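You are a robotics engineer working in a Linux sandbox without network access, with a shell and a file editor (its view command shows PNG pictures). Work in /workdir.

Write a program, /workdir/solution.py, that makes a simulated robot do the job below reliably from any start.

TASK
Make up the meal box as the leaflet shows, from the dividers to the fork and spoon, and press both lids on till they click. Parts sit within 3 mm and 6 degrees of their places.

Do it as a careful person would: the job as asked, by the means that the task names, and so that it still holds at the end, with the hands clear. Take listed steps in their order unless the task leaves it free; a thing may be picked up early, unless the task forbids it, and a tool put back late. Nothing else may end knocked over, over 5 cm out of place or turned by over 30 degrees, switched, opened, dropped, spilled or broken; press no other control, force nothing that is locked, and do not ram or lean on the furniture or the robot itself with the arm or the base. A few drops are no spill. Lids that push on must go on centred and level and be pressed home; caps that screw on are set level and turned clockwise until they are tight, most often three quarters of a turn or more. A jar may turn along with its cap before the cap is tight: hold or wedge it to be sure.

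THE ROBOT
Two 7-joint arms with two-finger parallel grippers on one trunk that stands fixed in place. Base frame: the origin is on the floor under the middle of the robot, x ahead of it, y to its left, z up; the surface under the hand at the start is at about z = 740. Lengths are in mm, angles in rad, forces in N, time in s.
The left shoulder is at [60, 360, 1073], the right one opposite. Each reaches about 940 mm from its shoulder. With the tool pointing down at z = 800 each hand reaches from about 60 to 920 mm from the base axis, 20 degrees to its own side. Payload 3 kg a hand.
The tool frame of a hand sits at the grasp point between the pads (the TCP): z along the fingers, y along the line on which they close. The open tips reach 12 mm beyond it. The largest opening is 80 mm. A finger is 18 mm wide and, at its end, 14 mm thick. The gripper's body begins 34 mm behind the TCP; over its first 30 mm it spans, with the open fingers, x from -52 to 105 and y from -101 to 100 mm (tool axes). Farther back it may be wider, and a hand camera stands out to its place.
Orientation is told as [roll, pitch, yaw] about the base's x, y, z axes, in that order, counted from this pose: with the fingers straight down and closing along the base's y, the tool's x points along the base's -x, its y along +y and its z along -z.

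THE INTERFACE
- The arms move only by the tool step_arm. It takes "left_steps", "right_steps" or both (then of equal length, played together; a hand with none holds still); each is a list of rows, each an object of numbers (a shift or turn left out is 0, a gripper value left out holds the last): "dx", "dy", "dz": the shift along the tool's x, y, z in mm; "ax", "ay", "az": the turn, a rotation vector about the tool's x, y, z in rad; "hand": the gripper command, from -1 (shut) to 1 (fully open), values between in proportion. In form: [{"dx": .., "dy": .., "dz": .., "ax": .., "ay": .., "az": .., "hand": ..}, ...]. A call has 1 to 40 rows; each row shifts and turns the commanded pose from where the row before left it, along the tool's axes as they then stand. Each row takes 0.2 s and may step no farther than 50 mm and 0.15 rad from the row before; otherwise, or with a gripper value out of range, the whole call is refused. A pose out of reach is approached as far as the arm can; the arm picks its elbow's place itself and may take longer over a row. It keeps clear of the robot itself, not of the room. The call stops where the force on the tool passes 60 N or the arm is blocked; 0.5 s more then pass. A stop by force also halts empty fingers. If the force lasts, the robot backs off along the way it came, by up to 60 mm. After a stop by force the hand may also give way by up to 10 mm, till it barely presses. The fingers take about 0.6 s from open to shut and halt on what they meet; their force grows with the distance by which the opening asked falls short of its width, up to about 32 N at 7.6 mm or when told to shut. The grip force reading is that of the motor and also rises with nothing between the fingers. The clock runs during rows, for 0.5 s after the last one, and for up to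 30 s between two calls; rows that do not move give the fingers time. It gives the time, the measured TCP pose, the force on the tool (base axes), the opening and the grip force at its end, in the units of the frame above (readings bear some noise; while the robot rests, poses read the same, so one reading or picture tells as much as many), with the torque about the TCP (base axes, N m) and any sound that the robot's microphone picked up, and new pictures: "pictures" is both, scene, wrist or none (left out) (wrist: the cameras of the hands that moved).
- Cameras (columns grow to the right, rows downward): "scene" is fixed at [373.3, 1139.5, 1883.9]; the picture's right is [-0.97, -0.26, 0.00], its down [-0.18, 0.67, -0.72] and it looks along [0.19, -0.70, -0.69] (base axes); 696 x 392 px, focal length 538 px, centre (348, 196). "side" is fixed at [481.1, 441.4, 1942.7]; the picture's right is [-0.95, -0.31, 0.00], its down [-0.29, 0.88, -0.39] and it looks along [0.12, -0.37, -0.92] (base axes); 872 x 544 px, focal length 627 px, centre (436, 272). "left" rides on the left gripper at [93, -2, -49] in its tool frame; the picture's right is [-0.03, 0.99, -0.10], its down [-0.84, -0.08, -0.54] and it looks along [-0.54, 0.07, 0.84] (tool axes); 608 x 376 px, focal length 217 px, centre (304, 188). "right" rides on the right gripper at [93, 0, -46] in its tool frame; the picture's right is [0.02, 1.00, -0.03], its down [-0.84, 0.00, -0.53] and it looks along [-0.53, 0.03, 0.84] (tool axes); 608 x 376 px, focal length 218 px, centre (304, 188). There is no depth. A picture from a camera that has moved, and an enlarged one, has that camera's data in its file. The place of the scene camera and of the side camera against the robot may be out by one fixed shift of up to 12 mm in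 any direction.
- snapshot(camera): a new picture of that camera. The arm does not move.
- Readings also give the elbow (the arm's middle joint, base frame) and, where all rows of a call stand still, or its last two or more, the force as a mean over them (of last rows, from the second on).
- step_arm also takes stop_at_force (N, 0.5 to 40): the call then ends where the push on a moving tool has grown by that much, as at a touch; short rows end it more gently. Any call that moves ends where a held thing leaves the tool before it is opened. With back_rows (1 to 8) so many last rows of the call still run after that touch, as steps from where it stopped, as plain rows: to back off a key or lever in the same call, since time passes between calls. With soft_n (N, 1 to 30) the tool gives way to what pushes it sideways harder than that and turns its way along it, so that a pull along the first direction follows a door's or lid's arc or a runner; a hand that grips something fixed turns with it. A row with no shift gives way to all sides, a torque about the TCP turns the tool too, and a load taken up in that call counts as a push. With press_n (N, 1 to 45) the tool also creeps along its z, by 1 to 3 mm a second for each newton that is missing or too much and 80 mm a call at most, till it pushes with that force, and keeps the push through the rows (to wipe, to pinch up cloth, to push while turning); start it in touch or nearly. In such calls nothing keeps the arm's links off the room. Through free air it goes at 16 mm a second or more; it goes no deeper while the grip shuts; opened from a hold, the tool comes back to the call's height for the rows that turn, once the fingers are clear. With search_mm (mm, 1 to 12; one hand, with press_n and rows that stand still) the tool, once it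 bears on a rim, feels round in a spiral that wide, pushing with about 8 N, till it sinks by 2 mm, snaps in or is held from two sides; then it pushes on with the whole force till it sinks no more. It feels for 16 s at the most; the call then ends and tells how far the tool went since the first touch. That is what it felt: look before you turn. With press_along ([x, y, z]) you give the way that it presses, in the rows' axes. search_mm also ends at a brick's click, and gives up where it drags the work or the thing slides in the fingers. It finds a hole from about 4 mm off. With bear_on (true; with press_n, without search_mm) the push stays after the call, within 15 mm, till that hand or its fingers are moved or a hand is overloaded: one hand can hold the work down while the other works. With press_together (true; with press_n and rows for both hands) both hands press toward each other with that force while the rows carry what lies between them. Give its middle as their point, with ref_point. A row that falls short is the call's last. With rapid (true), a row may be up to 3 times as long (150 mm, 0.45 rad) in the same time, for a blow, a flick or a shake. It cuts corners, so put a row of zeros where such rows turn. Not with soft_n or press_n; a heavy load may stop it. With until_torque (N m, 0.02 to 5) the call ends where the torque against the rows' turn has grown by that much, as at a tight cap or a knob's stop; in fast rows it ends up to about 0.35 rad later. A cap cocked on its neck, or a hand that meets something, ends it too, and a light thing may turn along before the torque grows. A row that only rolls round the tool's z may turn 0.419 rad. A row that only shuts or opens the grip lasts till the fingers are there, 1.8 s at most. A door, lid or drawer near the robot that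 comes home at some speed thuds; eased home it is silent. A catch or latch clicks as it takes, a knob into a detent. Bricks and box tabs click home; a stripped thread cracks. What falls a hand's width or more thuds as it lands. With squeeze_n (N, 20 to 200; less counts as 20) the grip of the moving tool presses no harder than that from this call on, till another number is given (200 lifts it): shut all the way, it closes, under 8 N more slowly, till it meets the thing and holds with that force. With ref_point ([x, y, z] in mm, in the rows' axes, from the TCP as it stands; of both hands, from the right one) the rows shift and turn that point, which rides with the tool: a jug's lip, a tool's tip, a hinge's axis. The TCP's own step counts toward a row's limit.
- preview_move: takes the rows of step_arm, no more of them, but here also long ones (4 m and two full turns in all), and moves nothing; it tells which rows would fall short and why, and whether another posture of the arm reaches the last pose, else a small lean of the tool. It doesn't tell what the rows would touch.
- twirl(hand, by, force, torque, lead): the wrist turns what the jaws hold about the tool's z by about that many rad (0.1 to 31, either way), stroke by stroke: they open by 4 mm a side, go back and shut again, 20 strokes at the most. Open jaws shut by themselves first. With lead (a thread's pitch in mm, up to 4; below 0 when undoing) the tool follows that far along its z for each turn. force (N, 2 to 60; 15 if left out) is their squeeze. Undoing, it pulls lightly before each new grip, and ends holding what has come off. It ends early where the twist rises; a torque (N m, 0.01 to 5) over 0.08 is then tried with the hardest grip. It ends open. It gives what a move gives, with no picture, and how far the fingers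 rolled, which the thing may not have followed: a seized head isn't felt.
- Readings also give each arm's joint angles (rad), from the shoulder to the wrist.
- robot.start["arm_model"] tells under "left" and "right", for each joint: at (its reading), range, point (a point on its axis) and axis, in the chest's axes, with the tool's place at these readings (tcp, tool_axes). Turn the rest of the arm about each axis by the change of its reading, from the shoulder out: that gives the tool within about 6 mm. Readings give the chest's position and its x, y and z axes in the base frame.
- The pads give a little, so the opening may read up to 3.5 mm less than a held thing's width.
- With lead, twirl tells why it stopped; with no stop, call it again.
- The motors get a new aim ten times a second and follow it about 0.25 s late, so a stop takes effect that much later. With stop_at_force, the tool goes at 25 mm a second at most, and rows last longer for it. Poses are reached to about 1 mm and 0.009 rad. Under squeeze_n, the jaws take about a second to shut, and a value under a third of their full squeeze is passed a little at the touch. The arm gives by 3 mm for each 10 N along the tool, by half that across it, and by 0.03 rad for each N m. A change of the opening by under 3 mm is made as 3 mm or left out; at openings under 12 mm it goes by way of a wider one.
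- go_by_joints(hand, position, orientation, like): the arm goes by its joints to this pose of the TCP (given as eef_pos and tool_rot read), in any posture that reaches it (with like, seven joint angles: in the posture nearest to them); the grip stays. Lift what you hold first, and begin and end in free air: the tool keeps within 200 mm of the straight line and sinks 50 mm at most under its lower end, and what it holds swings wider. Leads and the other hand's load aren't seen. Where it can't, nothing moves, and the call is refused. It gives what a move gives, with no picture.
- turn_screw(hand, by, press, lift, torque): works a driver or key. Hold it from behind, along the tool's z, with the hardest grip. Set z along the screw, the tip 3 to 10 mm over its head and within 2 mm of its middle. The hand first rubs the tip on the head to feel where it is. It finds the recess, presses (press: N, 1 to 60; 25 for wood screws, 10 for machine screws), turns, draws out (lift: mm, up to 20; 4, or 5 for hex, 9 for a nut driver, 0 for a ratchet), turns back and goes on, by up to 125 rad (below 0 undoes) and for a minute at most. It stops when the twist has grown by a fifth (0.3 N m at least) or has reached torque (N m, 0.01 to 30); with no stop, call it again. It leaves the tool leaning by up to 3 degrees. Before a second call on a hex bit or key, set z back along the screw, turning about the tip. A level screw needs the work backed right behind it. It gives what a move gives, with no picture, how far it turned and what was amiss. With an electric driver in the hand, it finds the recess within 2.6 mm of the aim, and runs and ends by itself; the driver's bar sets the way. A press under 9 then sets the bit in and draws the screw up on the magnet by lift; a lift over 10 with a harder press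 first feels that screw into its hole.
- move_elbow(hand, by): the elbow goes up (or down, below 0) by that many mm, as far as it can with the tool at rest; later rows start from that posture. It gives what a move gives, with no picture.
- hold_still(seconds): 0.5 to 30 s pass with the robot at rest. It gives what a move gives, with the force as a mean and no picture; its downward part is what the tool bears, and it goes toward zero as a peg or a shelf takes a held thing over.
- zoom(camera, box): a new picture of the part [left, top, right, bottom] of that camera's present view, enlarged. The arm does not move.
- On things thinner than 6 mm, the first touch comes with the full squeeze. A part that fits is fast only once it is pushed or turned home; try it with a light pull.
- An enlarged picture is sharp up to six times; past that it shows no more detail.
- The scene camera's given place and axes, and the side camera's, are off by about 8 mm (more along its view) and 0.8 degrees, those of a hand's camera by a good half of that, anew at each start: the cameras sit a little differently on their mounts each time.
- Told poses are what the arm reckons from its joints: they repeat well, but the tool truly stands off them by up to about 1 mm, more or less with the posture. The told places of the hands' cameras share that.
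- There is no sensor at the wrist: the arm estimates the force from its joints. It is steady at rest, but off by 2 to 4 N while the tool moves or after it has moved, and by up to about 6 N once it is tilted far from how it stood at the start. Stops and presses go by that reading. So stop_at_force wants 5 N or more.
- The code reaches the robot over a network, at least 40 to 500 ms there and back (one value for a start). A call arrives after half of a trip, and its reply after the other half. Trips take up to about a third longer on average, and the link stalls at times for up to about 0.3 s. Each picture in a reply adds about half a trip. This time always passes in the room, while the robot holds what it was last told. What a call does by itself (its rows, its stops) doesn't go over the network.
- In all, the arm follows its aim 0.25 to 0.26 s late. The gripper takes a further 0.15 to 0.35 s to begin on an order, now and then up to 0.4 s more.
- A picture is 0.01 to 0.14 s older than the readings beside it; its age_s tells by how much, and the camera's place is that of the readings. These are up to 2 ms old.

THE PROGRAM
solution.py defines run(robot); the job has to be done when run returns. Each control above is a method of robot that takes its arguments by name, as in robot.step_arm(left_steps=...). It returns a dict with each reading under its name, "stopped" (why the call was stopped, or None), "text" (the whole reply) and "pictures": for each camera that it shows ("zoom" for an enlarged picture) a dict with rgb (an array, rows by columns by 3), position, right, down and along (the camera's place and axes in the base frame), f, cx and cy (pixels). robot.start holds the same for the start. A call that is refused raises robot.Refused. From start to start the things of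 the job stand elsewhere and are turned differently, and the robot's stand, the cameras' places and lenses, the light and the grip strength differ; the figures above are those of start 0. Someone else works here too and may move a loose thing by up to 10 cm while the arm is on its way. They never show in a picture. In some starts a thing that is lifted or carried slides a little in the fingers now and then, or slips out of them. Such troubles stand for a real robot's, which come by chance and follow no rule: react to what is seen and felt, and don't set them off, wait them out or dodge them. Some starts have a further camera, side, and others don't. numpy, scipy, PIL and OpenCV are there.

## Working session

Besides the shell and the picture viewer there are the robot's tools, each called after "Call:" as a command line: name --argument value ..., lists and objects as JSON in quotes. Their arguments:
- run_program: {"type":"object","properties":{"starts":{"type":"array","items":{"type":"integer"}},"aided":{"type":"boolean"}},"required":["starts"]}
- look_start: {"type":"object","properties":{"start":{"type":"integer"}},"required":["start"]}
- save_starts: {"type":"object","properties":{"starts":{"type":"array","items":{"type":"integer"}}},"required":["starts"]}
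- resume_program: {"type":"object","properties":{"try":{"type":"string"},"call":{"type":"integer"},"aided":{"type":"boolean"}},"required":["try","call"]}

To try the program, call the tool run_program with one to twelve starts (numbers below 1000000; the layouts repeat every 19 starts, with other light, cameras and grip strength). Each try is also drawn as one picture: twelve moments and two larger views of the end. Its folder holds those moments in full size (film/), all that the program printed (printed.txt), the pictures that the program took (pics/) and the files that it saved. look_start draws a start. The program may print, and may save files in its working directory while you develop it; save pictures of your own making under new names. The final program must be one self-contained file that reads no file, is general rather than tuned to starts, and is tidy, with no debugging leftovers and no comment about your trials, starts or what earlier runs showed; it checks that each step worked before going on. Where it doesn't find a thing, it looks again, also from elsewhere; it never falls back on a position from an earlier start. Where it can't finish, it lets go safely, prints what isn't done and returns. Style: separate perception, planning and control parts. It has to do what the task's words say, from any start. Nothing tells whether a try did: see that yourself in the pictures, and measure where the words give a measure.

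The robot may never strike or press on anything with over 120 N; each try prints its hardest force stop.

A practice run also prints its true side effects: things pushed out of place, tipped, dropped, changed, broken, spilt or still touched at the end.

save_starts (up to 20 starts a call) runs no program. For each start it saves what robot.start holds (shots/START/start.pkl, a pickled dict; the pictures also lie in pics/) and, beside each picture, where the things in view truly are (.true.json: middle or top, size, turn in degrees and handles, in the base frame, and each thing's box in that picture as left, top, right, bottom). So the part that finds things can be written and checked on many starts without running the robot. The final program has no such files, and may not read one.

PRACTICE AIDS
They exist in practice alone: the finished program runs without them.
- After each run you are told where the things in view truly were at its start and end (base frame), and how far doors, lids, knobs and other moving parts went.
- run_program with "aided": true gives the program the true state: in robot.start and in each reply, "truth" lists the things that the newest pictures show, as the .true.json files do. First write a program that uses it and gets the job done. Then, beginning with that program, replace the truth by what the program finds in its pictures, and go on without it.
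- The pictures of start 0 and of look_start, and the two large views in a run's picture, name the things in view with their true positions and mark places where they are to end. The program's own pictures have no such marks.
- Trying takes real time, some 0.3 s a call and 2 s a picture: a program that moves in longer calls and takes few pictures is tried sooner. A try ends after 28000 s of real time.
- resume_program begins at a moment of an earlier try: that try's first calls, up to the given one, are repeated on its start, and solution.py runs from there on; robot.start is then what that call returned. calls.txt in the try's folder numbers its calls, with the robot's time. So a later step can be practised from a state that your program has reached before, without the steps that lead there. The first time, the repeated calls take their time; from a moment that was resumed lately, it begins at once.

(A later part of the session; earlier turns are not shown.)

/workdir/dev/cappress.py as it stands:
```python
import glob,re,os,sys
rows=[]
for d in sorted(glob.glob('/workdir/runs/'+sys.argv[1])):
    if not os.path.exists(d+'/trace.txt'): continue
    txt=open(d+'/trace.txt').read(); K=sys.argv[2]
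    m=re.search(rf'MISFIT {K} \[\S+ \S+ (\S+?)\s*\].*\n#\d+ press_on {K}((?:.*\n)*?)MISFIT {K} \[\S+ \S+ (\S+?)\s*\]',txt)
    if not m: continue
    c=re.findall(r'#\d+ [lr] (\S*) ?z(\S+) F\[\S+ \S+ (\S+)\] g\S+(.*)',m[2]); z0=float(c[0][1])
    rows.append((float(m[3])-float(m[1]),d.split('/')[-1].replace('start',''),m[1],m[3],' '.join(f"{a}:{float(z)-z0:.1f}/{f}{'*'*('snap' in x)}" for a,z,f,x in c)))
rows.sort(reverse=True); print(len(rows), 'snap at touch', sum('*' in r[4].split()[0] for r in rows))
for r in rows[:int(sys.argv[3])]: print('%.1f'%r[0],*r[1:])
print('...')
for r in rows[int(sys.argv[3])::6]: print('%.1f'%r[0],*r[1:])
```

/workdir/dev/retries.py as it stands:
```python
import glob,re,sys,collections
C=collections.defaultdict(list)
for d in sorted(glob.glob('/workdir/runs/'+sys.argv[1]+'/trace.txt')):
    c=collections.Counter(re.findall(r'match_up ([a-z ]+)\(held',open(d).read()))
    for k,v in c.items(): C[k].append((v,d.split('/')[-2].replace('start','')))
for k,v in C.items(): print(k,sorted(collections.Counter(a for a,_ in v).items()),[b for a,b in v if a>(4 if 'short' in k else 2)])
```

Call:
run_program --starts '[47512,142,52,30,9514,76015,190016,570018,19000,38001,950002,3803]'

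```text
start 47512: the program ran to its end; ended at 843 s after 463 calls; force stops 0; side effects: none; picture: runs/046_start47512/film.png
truly, at the start (base frame, mm): meal box middle [820.0, 125.0, 760.0], turned -33.0 degrees; long divider middle [800.0, 425.0, 766.0], turned 108.0 degrees; short divider middle [767.0, 368.0, 766.0], turned 108.0 degrees; short divider middle [697.0, 339.0, 766.0], turned 109.0 degrees; rice tub middle [585.0, 338.0, 775.0], turned -114.0 degrees; stew tub middle [569.0, 237.0, 775.0], turned -129.0 degrees; sauce pot middle [698.0, 492.0, 770.0], turned -91.0 degrees; takeaway fork middle [771.0, -264.0, 766.0], turned -97.0 degrees; takeaway spoon middle [718.0, -232.0, 765.0], turned 103.0 degrees; sauce pot lid middle [612.0, 499.0, 757.0], turned -75.0 degrees; meal box lid middle [929.0, -329.0, 781.0], turned 156.0 degrees; divider board middle [674.0, 383.0, 753.0], turned -72.0 degrees; meal lid board middle [830.0, -240.0, 754.0], turned -89.0 degrees
truly, at the end (base frame, mm): meal box middle [715.0, 93.0, 760.0], turned -34.0 degrees; long divider middle [706.0, 80.0, 761.0], turned 146.0 degrees; short divider middle [759.0, 107.0, 761.0], turned -124.0 degrees; short divider middle [710.0, 139.0, 761.0], turned -124.0 degrees; rice tub middle [682.0, 157.0, 770.0], turned -33.0 degrees; stew tub middle [785.0, 88.0, 770.0], turned -33.0 degrees; sauce pot middle [734.0, 122.0, 765.0], turned -107.0 degrees; takeaway fork middle [696.0, 65.0, 755.0], turned -34.0 degrees; takeaway spoon middle [679.0, 39.0, 754.0], turned -33.0 degrees; sauce pot lid middle [734.0, 122.0, 782.0], turned -35.0 degrees; meal box lid middle [715.0, 93.0, 796.0], turned 146.0 degrees; divider board middle [675.0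, 384.0, 753.0], turned -72.0 degrees
END f[-0.2 -0.1] s[0.5 0.6] clicks 2 slides [1, 2]
END t 842.5 calls 463 views 176 cpu 102

start 142: the program ran to its end; ended at 835 s after 443 calls; force stops 0; side effects: none; picture: runs/046_start142/film.png
truly, at the start (base frame, mm): meal box middle [769.0, -125.0, 763.0], turned 131.0 degrees; long divider middle [898.0, 174.0, 769.0], turned 82.0 degrees; short divider middle [853.0, 111.0, 769.0], turned 85.0 degrees; short divider middle [791.0, 142.0, 769.0], turned 82.0 degrees; rice tub middle [719.0, 184.0, 779.0], turned -147.0 degrees; stew tub middle [594.0, 78.0, 777.0], turned 43.0 degrees; sauce pot middle [809.0, 339.0, 765.0], turned 44.0 degrees; takeaway fork middle [581.0, -406.0, 771.0], turned -89.0 degrees; takeaway spoon middle [511.0, -401.0, 767.0], turned 70.0 degrees; sauce pot lid middle [725.0, 359.0, 754.0], turned -30.0 degrees; meal box lid middle [724.0, -472.0, 786.0], turned -19.0 degrees; meal lid board middle [651.0, -415.0, 756.0], turned -91.0 degrees; divider board middle [762.0, 192.0, 756.0], turned -98.0 degrees
truly, at the end (base frame, mm): meal box middle [721.0, -96.0, 763.0], turned 61.0 degrees; long divider middle [736.0, -104.0, 764.0], turned 61.0 degrees; short divider middle [674.0, -104.0, 764.0], turned 152.0 degrees; short divider middle [703.0, -51.0, 764.0], turned 151.0 degrees; rice tub middle [657.0, -135.0, 774.0], turned -119.0 degrees; stew tub middle [719.0, -22.0, 774.0], turned 62.0 degrees; sauce pot middle [687.0, -78.0, 769.0], turned 30.0 degrees; takeaway fork middle [751.0, -113.0, 758.0], turned 62.0 degrees; takeaway spoon middle [781.0, -128.0, 758.0], turned 62.0 degrees; sauce pot lid middle [687.0, -78.0, 787.0],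 turned -43.0 degrees; meal box lid middle [721.0, -96.0, 801.0], turned 61.0 degrees; meal lid board middle [651.0, -415.0, 756.0], turned -91.0 degrees
END f[-0.6 0.3] s[0.1 -0.1] clicks 2 slides [1, 1]
END t 835.1 calls 443 views 166 cpu 105

start 52: the program ran to its end; ended at 923 s after 499 calls; force stops 1, the hardest at 60 N; side effects: none; picture: runs/046_start52/film.png
truly, at the start (base frame, mm): meal box middle [780.0, -85.0, 745.0], turned -3.0 degrees; long divider middle [887.0, 297.0, 752.0], turned 93.0 degrees; short divider middle [842.0, 251.0, 752.0], turned 93.0 degrees; short divider middle [775.0, 262.0, 752.0], turned 81.0 degrees; rice tub middle [615.0, 377.0, 761.0], turned -136.0 degrees; stew tub middle [657.0, 148.0, 757.0], turned 82.0 degrees; sauce pot middle [810.0, 372.0, 756.0], turned -103.0 degrees; takeaway fork middle [723.0, -374.0, 753.0], turned -82.0 degrees; takeaway spoon middle [638.0, -444.0, 742.0], turned -71.0 degrees; sauce pot lid middle [689.0, 365.0, 746.0], turned 52.0 degrees; meal box lid middle [926.0, -394.0, 767.0], turned -180.0 degrees; meal lid board middle [802.0, -375.0, 739.0], turned -85.0 degrees; divider board middle [758.0, 290.0, 739.0], turned -87.0 degrees
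truly, at the end (base frame, mm): meal box middle [687.0, -72.0, 745.0], turned -4.0 degrees; long divider middle [686.0, -88.0, 747.0], turned -4.0 degrees; short divider middle [718.0, -39.0, 747.0], turned 86.0 degrees; short divider middle [661.0, -37.0, 747.0], turned -94.0 degrees; rice tub middle [629.0, -35.0, 756.0], turned 176.0 degrees; stew tub middle [750.0, -42.0, 756.0], turned 176.0 degrees; sauce pot middle [689.0, -37.0, 751.0], turned -104.0 degrees; takeaway fork middle [685.0, -105.0, 741.0], turned -3.0 degrees; takeaway spoon middle [684.0, -137.0, 740.0], turned -4.0 degrees; sauce pot lid middle [689.0, -37.0, 768.0], turned 63.0 degrees; meal box lid middle [687.0, -72.0, 781.0], turned 176.0 degrees; meal lid board middle [779.0, -372.0, 739.0], turned -85.0 degrees; divider board middle [759.0, 290.0, 739.0], turned -87.0 degrees
the spoon could not be made out in the fingers.
the spoon had to be slid clear first.
END f[-0.1 0.4] s[0.7 0.6] clicks 2 slides [1, 2]
END t 922.5 calls 499 views 186 cpu 149

start 30: the program ran to its end; ended at 896 s after 472 calls; force stops 0; side effects: none; picture: runs/046_start30/film.png
truly, at the start (base frame, mm): meal box middle [818.0, -140.0, 746.0], turned 3.0 degrees; long divider middle [883.0, 135.0, 752.0], turned -52.0 degrees; short divider middle [828.0, 67.0, 752.0], turned 70.0 degrees; short divider middle [773.0, 99.0, 752.0], turned 73.0 degrees; rice tub middle [702.0, 159.0, 761.0], turned 76.0 degrees; stew tub middle [601.0, 18.0, 753.0], turned -51.0 degrees; sauce pot middle [771.0, 241.0, 756.0], turned -30.0 degrees; takeaway fork middle [634.0, -488.0, 756.0], turned 88.0 degrees; takeaway spoon middle [547.0, -551.0, 749.0], turned 54.0 degrees; sauce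 pot lid middle [617.0, 247.0, 745.0], turned -34.0 degrees; meal box lid middle [794.0, -463.0, 769.0], turned -47.0 degrees; divider board middle [754.0, 151.0, 740.0], turned -107.0 degrees; meal lid board middle [704.0, -488.0, 741.0], turned -92.0 degrees
truly, at the end (base frame, mm): meal box middle [682.0, -124.0, 746.0], turned 23.0 degrees; long divider middle [689.0, -139.0, 747.0], turned 23.0 degrees; short divider middle [643.0, -104.0, 747.0], turned -67.0 degrees; short divider middle [695.0, -81.0, 747.0], turned -67.0 degrees; rice tub middle [613.0, -116.0, 756.0], turned 24.0 degrees; stew tub middle [724.0, -68.0, 756.0], turned -157.0 degrees; sauce pot middle [668.0, -91.0, 752.0], turned -21.0 degrees; takeaway fork middle [696.0, -154.0, 741.0], turned 24.0 degrees; takeaway spoon middle [707.0, -184.0, 741.0], turned 24.0 degrees; sauce pot lid middle [668.0, -91.0, 768.0], turned -41.0 degrees; meal box lid middle [682.0, -124.0, 782.0], turned 23.0 degrees; meal lid board middle [708.0, -488.0, 741.0], turned -91.0 degrees
truly, parts that move: brown carton back bottom flap turns from 90 (shut) to 0 (open) degrees: 0 at the start, 0 to 0 on the way, 0 at the end
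the sauce pot is not where it was.
END f[0.4 0.6] s[-0.7 -0.2] clicks 2 slides [1, 1]
END t 895.6 calls 472 views 177 cpu 108

start 9514: the program ran to its end; ended at 862 s after 448 calls; force stops 0; side effects: none; picture: runs/046_start9514/film.png
truly, at the start (base frame, mm): meal box middle [780.0, -85.0, 745.0], turned -3.0 degrees; long divider middle [887.0, 297.0, 752.0], turned 93.0 degrees; short divider middle [842.0, 251.0, 752.0], turned 93.0 degrees; short divider middle [775.0, 261.0, 752.0], turned 81.0 degrees; rice tub middle [615.0, 377.0, 761.0], turned -136.0 degrees; stew tub middle [657.0, 147.0, 757.0], turned 82.0 degrees; sauce pot middle [810.0, 372.0, 756.0], turned -103.0 degrees; takeaway fork middle [723.0, -374.0, 753.0], turned -82.0 degrees; takeaway spoon middle [638.0, -443.0, 742.0], turned -72.0 degrees; sauce pot lid middle [689.0, 365.0, 746.0], turned 52.0 degrees; meal box lid middle [926.0, -394.0, 767.0], turned -180.0 degrees; divider board middle [758.0, 290.0, 739.0], turned -87.0 degrees; meal lid board middle [802.0, -375.0, 739.0], turned -85.0 degrees
truly, at the end (base frame, mm): meal box middle [689.0, -65.0, 745.0], turned -3.0 degrees; long divider middle [688.0, -81.0, 747.0], turned -3.0 degrees; short divider middle [719.0, -32.0, 747.0], turned 86.0 degrees; short divider middle [663.0, -29.0, 747.0], turned -94.0 degrees; rice tub middle [631.0, -27.0, 756.0], turned 177.0 degrees; stew tub middle [751.0, -33.0, 756.0], turned 177.0 degrees; sauce pot middle [690.0, -30.0, 751.0], turned -108.0 degrees; takeaway fork middle [687.0, -99.0, 741.0], turned -4.0 degrees; takeaway spoon middle [685.0, -130.0, 740.0], turned -3.0 degrees; sauce pot lid middle [690.0, -30.0, 768.0], turned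 47.0 degrees; meal box lid middle [689.0, -65.0, 781.0], turned 177.0 degrees; divider board middle [758.0, 290.0, 739.0], turned -87.0 degrees; meal lid board middle [802.0, -375.0, 739.0], turned -85.0 degrees
END f[-0.4 -0.8] s[0.4 0.1] clicks 2 slides [1, 1]
END t 861.5 calls 448 views 170 cpu 110

start 76015: the program ran to its end; ended at 864 s after 442 calls; force stops 0; side effects: none; picture: runs/046_start76015/film.png
truly, at the start (base frame, mm): meal box middle [745.0, 16.0, 759.0], turned -153.0 degrees; long divider middle [861.0, 355.0, 766.0], turned 108.0 degrees; short divider middle [844.0, 282.0, 766.0], turned 109.0 degrees; short divider middle [764.0, 273.0, 766.0], turned 114.0 degrees; rice tub middle [614.0, 172.0, 775.0], turned -61.0 degrees; stew tub middle [656.0, 280.0, 775.0], turned -86.0 degrees; sauce pot middle [585.0, 418.0, 761.0], turned 11.0 degrees; takeaway fork middle [663.0, -304.0, 769.0], turned -102.0 degrees; takeaway spoon middle [589.0, -285.0, 765.0], turned 70.0 degrees; sauce pot lid middle [716.0, 434.0, 759.0], turned -25.0 degrees; meal box lid middle [843.0, -321.0, 783.0], turned -75.0 degrees; meal lid board middle [728.0, -313.0, 753.0], turned -98.0 degrees; divider board middle [730.0, 313.0, 752.0], turned -72.0 degrees
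truly, at the end (base frame, mm): meal box middle [687.0, 30.0, 759.0], turned -153.0 degrees; long divider middle [680.0, 45.0, 760.0], turned -153.0 degrees; short divider middle [676.0, -16.0, 760.0], turned 117.0 degrees; short divider middle [730.0, 11.0, 760.0], turned 117.0 degrees; rice tub middle [760.0, 25.0, 770.0], turned -153.0 degrees; stew tub middle [647.0, -31.0, 770.0], turned -153.0 degrees; sauce pot middle [702.0, -2.0, 765.0], turned 23.0 degrees; takeaway fork middle [672.0, 61.0, 754.0], turned -153.0 degrees; takeaway spoon middle [656.0, 92.0, 754.0], turned -153.0 degrees; sauce pot lid middle [702.0, -2.0, 783.0], turned -27.0 degrees; meal box lid middle [687.0, 30.0, 797.0], turned 27.0 degrees; meal lid board middle [728.0, -313.0, 753.0], turned -98.0 degrees; divider board middle [729.0, 313.0, 752.0], turned -72.0 degrees
the box is not where it was.
END f[-0.9 0.7] s[-0.6 -0.4] clicks 2 slides [1, 1]
END t 863.4 calls 442 views 169 cpu 138

start 190016: the program ran to its end; ended at 861 s after 444 calls; force stops 0; side effects: none; picture: runs/046_start190016/film.png
truly, at the start (base frame, mm): meal box middle [800.0, 33.0, 750.0], turned 12.0 degrees; long divider middle [790.0, 357.0, 757.0], turned 17.0 degrees; short divider middle [807.0, 278.0, 757.0], turned 99.0 degrees; short divider middle [736.0, 259.0, 757.0], turned 103.0 degrees; rice tub middle [620.0, 193.0, 767.0], turned 15.0 degrees; stew tub middle [601.0, 303.0, 767.0], turned 91.0 degrees; sauce pot middle [601.0, 370.0, 762.0], turned 76.0 degrees; takeaway fork middle [678.0, -229.0, 760.0], turned -103.0 degrees; takeaway spoon middle [568.0, -199.0, 741.0], turned -103.0 degrees; sauce pot lid middle [520.0, 444.0, 741.0], turned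 -30.0 degrees; meal box lid middle [840.0, -320.0, 774.0], turned -52.0 degrees; divider board middle [710.0, 311.0, 743.0], turned -81.0 degrees; meal lid board middle [750.0, -245.0, 744.0], turned -103.0 degrees
truly, at the end (base frame, mm): meal box middle [735.0, 20.0, 750.0], turned 2.0 degrees; long divider middle [736.0, 2.0, 752.0], turned 2.0 degrees; short divider middle [765.0, 59.0, 752.0], turned 92.0 degrees; short divider middle [702.0, 56.0, 752.0], turned 92.0 degrees; rice tub middle [666.0, 56.0, 762.0], turned 2.0 degrees; stew tub middle [801.0, 61.0, 762.0], turned 2.0 degrees; sauce pot middle [732.0, 59.0, 757.0], turned 82.0 degrees; takeaway fork middle [735.0, -17.0, 745.0], turned 2.0 degrees; takeaway spoon middle [736.0, -53.0, 745.0], turned 2.0 degrees; sauce pot lid middle [732.0, 59.0, 775.0], turned -10.0 degrees; meal box lid middle [735.0, 20.0, 790.0], turned 2.0 degrees; divider board middle [709.0, 311.0, 743.0], turned -81.0 degrees; meal lid board middle [750.0, -245.0, 744.0], turned -103.0 degrees
END f[-0.2 0.2] s[-0.8 -0.2] clicks 2 slides [1, 1]
END t 861.2 calls 444 views 171 cpu 136

start 570018: the program ran to its end; ended at 919 s after 440 calls; force stops 0; side effects: none; picture: runs/046_start570018/film.png
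truly, at the start (base frame, mm): meal box middle [762.0, 123.0, 763.0], turned 5.0 degrees; long divider middle [764.0, 451.0, 769.0], turned -58.0 degrees; short divider middle [730.0, 366.0, 769.0], turned 96.0 degrees; short divider middle [692.0, 340.0, 769.0], turned 101.0 degrees; rice tub middle [530.0, 384.0, 778.0], turned 161.0 degrees; stew tub middle [591.0, 290.0, 778.0], turned -160.0 degrees; sauce pot middle [664.0, 557.0, 765.0], turned -57.0 degrees; takeaway fork middle [668.0, -237.0, 773.0], turned -62.0 degrees; takeaway spoon middle [600.0, -263.0, 769.0], turned 102.0 degrees; sauce pot lid middle [569.0, 558.0, 755.0], turned 127.0 degrees; meal box lid middle [849.0, -115.0, 784.0], turned 150.0 degrees
truly, at the end (base frame, mm): meal box middle [683.0, 114.0, 763.0], turned 4.0 degrees; long divider middle [684.0, 99.0, 764.0], turned 4.0 degrees; short divider middle [653.0, 146.0, 764.0], turned 94.0 degrees; short divider middle [708.0, 150.0, 764.0], turned 94.0 degrees; rice tub middle [621.0, 143.0, 773.0], turned 4.0 degrees; stew tub middle [739.0, 152.0, 773.0], turned -176.0 degrees; sauce pot middle [679.0, 147.0, 769.0], turned -53.0 degrees; takeaway fork middle [685.0, 81.0, 758.0], turned 4.0 degrees; takeaway spoon middle [687.0, 50.0, 758.0], turned 4.0 degrees; sauce pot lid middle [679.0, 147.0, 785.0], turned 132.0 degrees; meal box lid middle [683.0, 114.0, 798.0], turned -176.0 degrees; divider board middle [666.0, 380.0, 757.0], turned -82.0 degrees; meal lid board middle [737.0, -205.0, 758.0], turned -64.0 degrees
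END f[0.4 -0.5] s[0.1 -0.2] clicks 2 slides [1, 1]
END t 918.6 calls 440 views 171 cpu 105

start 19000: the program ran to its end; ended at 654 s after 381 calls; force stops 0; side effects: none; picture: runs/046_start19000/film.png
truly, at the start (base frame, mm): meal box middle [695.0, -69.0, 755.0], turned -15.0 degrees; long divider middle [902.0, 163.0, 761.0], turned -99.0 degrees; short divider middle [837.0, 213.0, 761.0], turned 77.0 degrees; short divider middle [786.0, 215.0, 761.0], turned 98.0 degrees; rice tub middle [700.0, 270.0, 771.0], turned -153.0 degrees; stew tub middle [655.0, 162.0, 771.0], turned 42.0 degrees; sauce pot middle [774.0, 347.0, 766.0], turned 79.0 degrees; takeaway fork middle [652.0, -331.0, 764.0], turned -87.0 degrees; takeaway spoon middle [544.0, -355.0, 747.0], turned -96.0 degrees; sauce pot lid middle [661.0, 408.0, 752.0], turned -113.0 degrees; meal box lid middle [782.0, -345.0, 778.0], turned 98.0 degrees; divider board middle [781.0, 260.0, 748.0], turned -99.0 degrees; meal lid board middle [709.0, -332.0, 749.0], turned -96.0 degrees
truly, at the end (base frame, mm): meal box middle [696.0, -60.0, 755.0], turned 75.0 degrees; long divider middle [940.0, 157.0, 745.0], turned -101.0 degrees; short divider middle [824.0, 216.0, 761.0], turned 78.0 degrees; short divider middle [772.0, 217.0, 761.0], turned 98.0 degrees; rice tub middle [686.0, 272.0, 771.0], turned -153.0 degrees; stew tub middle [642.0, 163.0, 771.0], turned 42.0 degrees; sauce pot middle [760.0, 349.0, 766.0], turned 79.0 degrees; takeaway fork middle [652.0, -331.0, 764.0], turned -87.0 degrees; takeaway spoon middle [544.0, -355.0, 747.0], turned -96.0 degrees; sauce pot lid middle [647.0, 409.0, 752.0], turned -121.0 degrees; meal box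 lid middle [782.0, -345.0, 778.0], turned 98.0 degrees; meal lid board middle [709.0, -332.0, 749.0], turned -96.0 degrees; divider board middle [767.0, 262.0, 748.0], turned -99.0 degrees
the long divider slipped out of the fingers.
the long divider cannot be taken where it lies.
the long divider had to be slid clear first.
the long divider is not where it was.
Not done: long divider, short divider, short divider, rice tub, stew tub, sauce pot, pot lid, fork, spoon, box lid; repeated attempts did not succeed.
END  clicks 0 slides []
END t 654.2 calls 381 views 196 cpu 84

start 38001: the program ran to its end; ended at 883 s after 452 calls; force stops 0; side effects: none; picture: runs/046_start38001/film.png
truly, at the start (base frame, mm): meal box middle [801.0, 61.0, 759.0], turned -118.0 degrees; long divider middle [868.0, 415.0, 766.0], turned 94.0 degrees; short divider middle [811.0, 358.0, 766.0], turned 94.0 degrees; short divider middle [745.0, 361.0, 766.0], turned 91.0 degrees; rice tub middle [682.0, 361.0, 775.0], turned 19.0 degrees; stew tub middle [637.0, 241.0, 771.0], turned -59.0 degrees; sauce pot middle [781.0, 462.0, 770.0], turned -149.0 degrees; takeaway fork middle [705.0, -254.0, 768.0], turned -78.0 degrees; takeaway spoon middle [639.0, -255.0, 768.0], turned 92.0 degrees; sauce pot lid middle [645.0, 480.0, 759.0], turned 133.0 degrees; meal box lid middle [873.0, -288.0, 782.0], turned -11.0 degrees; meal lid board middle [770.0, -249.0, 753.0], turned -80.0 degrees; divider board middle [724.0, 397.0, 753.0], turned -86.0 degrees
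truly, at the end (base frame, mm): meal box middle [714.0, 62.0, 759.0], turned -138.0 degrees; long divider middle [703.0, 74.0, 761.0], turned -138.0 degrees; short divider middle [716.0, 16.0, 761.0], turned 132.0 degrees; short divider middle [759.0, 55.0, 761.0], turned 132.0 degrees; rice tub middle [784.0, 77.0, 770.0], turned 42.0 degrees; stew tub middle [691.0, -6.0, 770.0], turned -138.0 degrees; sauce pot middle [737.0, 36.0, 765.0], turned -124.0 degrees; takeaway fork middle [690.0, 87.0, 754.0], turned -138.0 degrees; takeaway spoon middle [669.0, 111.0, 754.0], turned -138.0 degrees; sauce pot lid middle [737.0, 36.0, 782.0], turned 160.0 degrees; meal box lid middle [714.0, 62.0, 796.0], turned 42.0 degrees; divider board middle [725.0, 397.0, 753.0], turned -86.0 degrees; meal lid board middle [770.0, -249.0, 753.0], turned -79.0 degrees
END f[0.6 -0.4] s[0.8 -0.2] clicks 2 slides [1, 1]
END t 883.4 calls 452 views 172 cpu 123

start 950002: the program ran to its end; ended at 922 s after 454 calls; force stops 0; side effects: none; picture: runs/046_start950002/film.png
truly, at the start (base frame, mm): meal box middle [812.0, 186.0, 763.0], turned 63.0 degrees; long divider middle [709.0, 565.0, 770.0], turned -57.0 degrees; short divider middle [755.0, 415.0, 770.0], turned 100.0 degrees; short divider middle [704.0, 407.0, 770.0], turned 100.0 degrees; rice tub middle [564.0, 361.0, 780.0], turned -63.0 degrees; stew tub middle [525.0, 473.0, 780.0], turned -145.0 degrees; sauce pot middle [652.0, 461.0, 774.0], turned -159.0 degrees; takeaway fork middle [702.0, -159.0, 768.0], turned 116.0 degrees; takeaway spoon middle [617.0, -261.0, 757.0], turned 139.0 degrees; sauce pot lid middle [595.0, 621.0, 754.0], turned -11.0 degrees; meal box lid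 middle [900.0, -120.0, 787.0], turned 3.0 degrees; meal lid board middle [762.0, -151.0, 756.0], turned -77.0 degrees; divider board middle [660.0, 446.0, 756.0], turned -80.0 degrees
truly, at the end (base frame, mm): meal box middle [664.0, 114.0, 763.0], turned 33.0 degrees; long divider middle [674.0, 100.0, 765.0], turned 33.0 degrees; short divider middle [619.0, 129.0, 765.0], turned 123.0 degrees; short divider middle [669.0, 163.0, 765.0], turned 123.0 degrees; rice tub middle [589.0, 112.0, 774.0], turned -147.0 degrees; stew tub middle [700.0, 182.0, 774.0], turned -147.0 degrees; sauce pot middle [643.0, 147.0, 769.0], turned -138.0 degrees; takeaway fork middle [684.0, 84.0, 758.0], turned 33.0 degrees; takeaway spoon middle [703.0, 55.0, 758.0], turned 33.0 degrees; sauce pot lid middle [643.0, 147.0, 787.0], turned -10.0 degrees; meal box lid middle [664.0, 114.0, 801.0], turned 33.0 degrees; divider board middle [660.0, 446.0, 756.0], turned -80.0 degrees
END f[0.5 0.6] s[0.1 0. ] clicks 2 slides [1, 1]
END t 922.3 calls 454 views 181 cpu 124

start 3803: the program ran to its end; ended at 944 s after 458 calls; force stops 0; side effects: none; picture: runs/046_start3803/film.png
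truly, at the start (base frame, mm): meal box middle [782.0, 246.0, 757.0], turned 80.0 degrees; long divider middle [609.0, 473.0, 764.0], turned -97.0 degrees; short divider middle [691.0, 486.0, 764.0], turned 88.0 degrees; short divider middle [659.0, 481.0, 764.0], turned 97.0 degrees; rice tub middle [706.0, 618.0, 773.0], turned -28.0 degrees; stew tub middle [507.0, 405.0, 773.0], turned -156.0 degrees; sauce pot middle [603.0, 610.0, 768.0], turned -165.0 degrees; takeaway fork middle [723.0, -111.0, 767.0], turned -104.0 degrees; takeaway spoon middle [657.0, -12.0, 759.0], turned -94.0 degrees; sauce pot lid middle [481.0, 605.0, 758.0], turned -83.0 degrees; meal box lid middle [861.0, -148.0, 781.0], turned -15.0 degrees; meal lid board middle [790.0, -103.0, 752.0], turned -94.0 degrees
truly, at the end (base frame, mm): meal box middle [656.0, 187.0, 757.0], turned 10.0 degrees; long divider middle [659.0, 171.0, 759.0], turned -170.0 degrees; short divider middle [621.0, 218.0, 759.0], turned -80.0 degrees; short divider middle [680.0, 227.0, 759.0], turned 100.0 degrees; rice tub middle [587.0, 212.0, 768.0], turned -171.0 degrees; stew tub middle [712.0, 233.0, 768.0], turned -171.0 degrees; sauce pot middle [649.0, 222.0, 763.0], turned -170.0 degrees; takeaway fork middle [661.0, 152.0, 752.0], turned 10.0 degrees; takeaway spoon middle [666.0, 120.0, 752.0], turned 10.0 degrees; sauce pot lid middle [649.0, 222.0, 781.0], turned -84.0 degrees; meal box lid middle [656.0, 187.0, 794.0], turned 10.0 degrees; divider board middle [619.0, 521.0, 751.0], turned -83.0 degrees
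the box slipped out of the fingers.
END f[-0.2 -0.4] s[-0.6 -0.4] clicks 2 slides [1, 1]
END t 943.7 calls 458 views 171 cpu 130
```

```bash
cd /workdir/dev && python3 cappress.py '046*' 'pot lid' 12 | cut -c1-120; python3 cappress.py '046*' 'box lid' 12 | cut -c1-120; python3 retries.py '046*'
```

```text
11 snap at touch 0
-0.6 046_38001 1. 0.4 stop_8:0.0/1 press25:-1.2/25 press45:-2.6/44*
-1.0 046_950002 1.9 0.9 stop_8:0.0/0 press25:-3.2/25*
-1.0 046_30 1.3 0.3 stop_8:0.0/1 press25:-2.2/25 press45:-3.4/45*
-1.2 046_570018 1.2 -0. stop_8:0.0/3 press25:-2.2/25 press45:-3.4/44*
-1.3 046_3803 0.6 -0.7 stop_8:0.0/0 press25:-2.5/26*
-1.3 046_190016 1.7 0.4 stop_8:0.0/1 press25:-2.0/26 press45:-3.3/46*
-1.3 046_47512 1.2 -0.1 stop_8:0.0/1 press25:-3.0/25*
-1.3 046_142 0.8 -0.5 stop_8:0.0/1 press25:-3.3/26*
-1.5 046_52 1. -0.5 stop_8:0.0/0 press25:-3.2/24*
-1.6 046_9514 1.7 0.1 stop_8:0.0/1 press25:-2.3/25 press45:-4.1/44*
-1.7 046_76015 1.1 -0.6 stop_8:0.0/-1 press25:-3.1/24*
...
11 snap at touch 0
-0.9 046_47512 2. 1.1 stop_8:0.0/0 press25:-2.9/25*
-1.0 046_570018 1.7 0.7 stop_8:0.0/0 press25:-2.4/25 press45:-3.5/45*
-1.1 046_52 1.7 0.6 stop_8:0.0/-1 press25:-1.0/24 press45:-2.3/45*
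-1.2 046_9514 1.5 0.3 stop_8:0.0/2 press25:-1.6/26 press45:-2.7/45*
-1.2 046_950002 1.2 0. stop_8:0.0/-1 press25:-2.3/26 press45:-3.4/46*
-1.2 046_3803 1.3 0.1 stop_8:0.0/-1 press25:-2.5/26*
-1.2 046_190016 2. 0.8 stop_8:0.0/-1 press25:-2.3/26 press45:-3.5/45*
-1.2 046_30 2.2 1. stop_8:0.0/2 press25:-1.7/26 press45:-2.9/45*
-1.2 046_142 2.1 0.9 stop_8:0.0/0 press25:-3.0/24*
-1.3 046_38001 1.3 0. stop_8:0.0/1 press25:-1.3/25 press45:-2.6/44*
-1.6 046_76015 2.1 0.5 stop_8:0.0/1 press25:-2.5/25 press45:-3.4/46*
...
long divider [(1, 11)] []
short divider [(2, 11)] []
rice tub [(1, 11)] []
stew tub [(1, 11)] []
sauce pot [(1, 6), (2, 5)] []
pot lid [(1, 9), (2, 2)] []
fork [(1, 11)] []
spoon [(1, 11)] []
box lid [(1, 11)] []
```

```bash
cd /workdir; sed -n '/take long/,$p' runs/046_start19000/trace.txt | cut -c1-150 | head -75; grep -n -B6 -A3 "60 N\|force" runs/046_start52/trace.txt | cut -c1-200 | head -24
```

```text
#60 take long divider[902.8 164.3 761.1]
   pick left [29.4 13.6 24.3] z[-0.0, -0.48, -0.88] open 22 cost 8.0
  E19 missing long divider[902.8 164.3 761.1] -> d[-0. 0. 0. -0. 0. 0.] | long :90/173 short:91/23 short:0/0
   #65 l stop_8 z773.1 F[0 0 1] g21.6 
   #66 l squee200 z773.3 F[0 1 1] g9.2 
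   #67 l z800.9 F[-1 0 -2] g0.0 stopped in row 4 (left hand): the held thing left the tool; the commanded pose is now the measured one 
Trying again: the long divider slipped out of the fingers.
#68 search long divider[903.5 164.1 786.4]
  E20 identify ['long divider[903.5 164.1 786.4]'] -> long divider[925.3 160.3 754.7] | 
  E21 refind long divider[925.3 160.3 754.7] -> True d[-1. -10.3 -15.8 106.3 1.6 2.4] | 
  E22 measure long divider[924.8 160.7 754.7] -> True d[0.4 -0.7 -0.6 -2.3 -0.3 -0.2] | long :91/159,97/228
#78 take long divider[924.8 160.7 754.7]
   
Trying again: the long divider cannot be taken where it lies.
  E23 measure long divider[924.7 160.4 755. ] -> True d[-0.4 0.2 -0.1 0. 0. 0. ] | long :97/164,97/181
#99 take long divider[924.7 160.4 755. ]
   
#99 slide long divider[924.7 160.4 755. ]
  E24 missing long divider[924.7 160.4 755. ] -> d[0. 0. 0. 0. -0. 0.] | long :84/92 short:100/104 short:0/0
   #103 l stop_8 z778.5 F[0 -1 2] g0.0 
   #104 l stop_8 z775.8 F[0 2 1] g0.0 touch 
   lowered to 5.2 [-3.6 -0.2 -3.6 -0.2 1.1 0.1]
   #106 l stop_15 z775.8 F[5 -1 5] g0.0 
Trying again: the long divider had to be slid clear first.
  E25 measure long divider[909.8 162. 755. ] -> False d[0. 0. 0. 0. -0. 0.] | long :1/204,71/194
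Trying again: the long divider is not where it was.
#112 search long divider[909.8 162. 755. ]
  E26 identify ['long divider[909.8 162. 755. ]'] -> long divider[941.6 157.8 744.1] | 
  E27 refind long divider[941.6 157.8 744.1] -> True d[0.3 -5.3 34.2 -13.5 -5.1 -0.3] | 
  E28 measure long divider[941.1 158. 744.7] -> True d[0. 0.4 -0.6 -0.8 0.2 0.3] | long :96/160,96/217
#122 take long divider[941.1 158. 744.7]
   
Trying again: the long divider cannot be taken where it lies.
   JOINTS right [-1.3 -0.5 1. 2.6 0.6 0.9 -0.7] [0. -0.3 -0.3 2.6 -0.1 0.8 -0.1]
  E29 measure long divider[940.7 158.1 745.3] -> True d[-0. 0.6 -0.4 -0.1 0.2 0.2] | long :95/152,85/187
#144 take long divider[940.7 158.1 745.3]
   
Trying again: the long divider cannot be taken where it lies.
  E30 measure long divider[940.5 158.1 746.1] -> True d[0. 1. -0.2 0.7 -0.1 -0.2] | long :93/209,94/195
#165 take long divider[940.5 158.1 746.1]
   
Trying again: the long divider cannot be taken where it lies.
  E31 measure long divider[940.6 157.9 745.9] -> True d[-0.2 -0.2 0.1 0. -0. 0. ] | long :94/216,96/182
#186 take long divider[940.6 157.9 745.9]
   
Trying again: the long divider cannot be taken where it lies.
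  E32 measure long divider[941.1 157.6 745.5] -> True d[-0.2 -0.6 0.6 -1.1 0.1 0.1] | long :97/155,85/185
#207 take long divider[941.1 157.6 745.5]
   
   JOINTS left [0.8 -0.5 -1. 2.6 -0.6 0.9 0.2] [0.1 -0.3 -0.4 2.6 -0.1 0.8 -0.1]
Trying again: the long divider cannot be taken where it lies.
   JOINTS right [-2.4 0.5 2.2 2.6 -0.5 0.9 0.2] [0. -0.3 -0.3 2.6 -0.1 0.8 -0.1]
  E33 measure long divider[940.7 158.2 745.9] -> True d[0.6 0.6 -0.6 0.9 -0.1 -0.1] | long :94/205,97/196
#232 take long divider[940.7 158.2 745.9]
   
Trying again: the long divider cannot be taken where it lies.
  E34 measure long divider[940.7 158.2 746.1] -> True d[-0. 0.2 0.1 0.2 -0. -0. ] | long :94/216,96/187
#253 take long divider[940.7 158.2 746.1]
   
Trying again: the long divider cannot be taken where it lies.
  E35 measure long divider[941. 157.7 745.5] -> True d[-0.5 -0.8 0.4 -1. 0.1 0.1] | long :97/154,85/185
#274 take long divider[941. 157.7 745.5]
   
   JOINTS left [0.8 -0.5 -1. 2.6 -0.6 0.9 0.2] [0.1 -0.3 -0.4 2.6 -0.1 0.8 -0.1]
Trying again: the long divider cannot be taken where it lies.
  E36 measure long divider[940.5 158.2 745.8] -> True d[0.4 0.6 -0.6 1.2 -0.1 -0.1] | long :94/206,96/194
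#298 take long divider[940.5 158.2 745.8]
   
Trying again: the long divider cannot be taken where it lies.
   JOINTS right [-2.4 0.5 2.2 2.6 -0.5 0.9 0.2] [0. -0.3 -0.3 2.6 -0.1 0.8 -0.1]
  E37 measure long divider[940.7 158. 745.8] -> True d[-0.1 0.1 0.2 0.6 -0. 0.1] | long :96/215,93/183
#320 take long divider[940.7 158. 745.8]
   
Trying again: the long divider cannot be taken where it lies.
  E38 measure long divider[941.1 157.7 745.5] -> True d[-0.2 -0.6 0.4 -1.7 0.1 0. ] | long :96/155,85/187
193-MISFIT fork [0.1 0.3 -0.6] [2.7 -0.3 -0.2]
194-  E74 measure spoon[638.2 -443.9 741.4] -> True d[-0.2 0.2 0.1 -0.3 0.2 0. ] | spoon:91/155,97/229
195-#341 take spoon[638.2 -443.9 741.4]
196-   pick right [-21. -0.8 16.4] z[-0.15, 0.07, -0.99] open 25 cost 10.1
197-  E75 missing spoon[638.2 -443.9 741.4] -> d[0. 0. 0. -0. 0. -0.] | spoon:90/101
198-   #346 r stop_8 z751.5 F[2 -2 0] g25.6 
199:   #347 r squee200 z757.4 F[-1 -1 4] g1.1 stopped in row 2 (right hand): the force on the tool passed its limit at 60 N (the readings are from after the stop); the commanded pose is now the measur
200-#348 put right
201-  E76 measure_load spoon(held) -> False d[0. 0. 0. 0. 0. 0.] | spoon:55/33,49/81,6/53,5/80
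202-#356 set_down right
```

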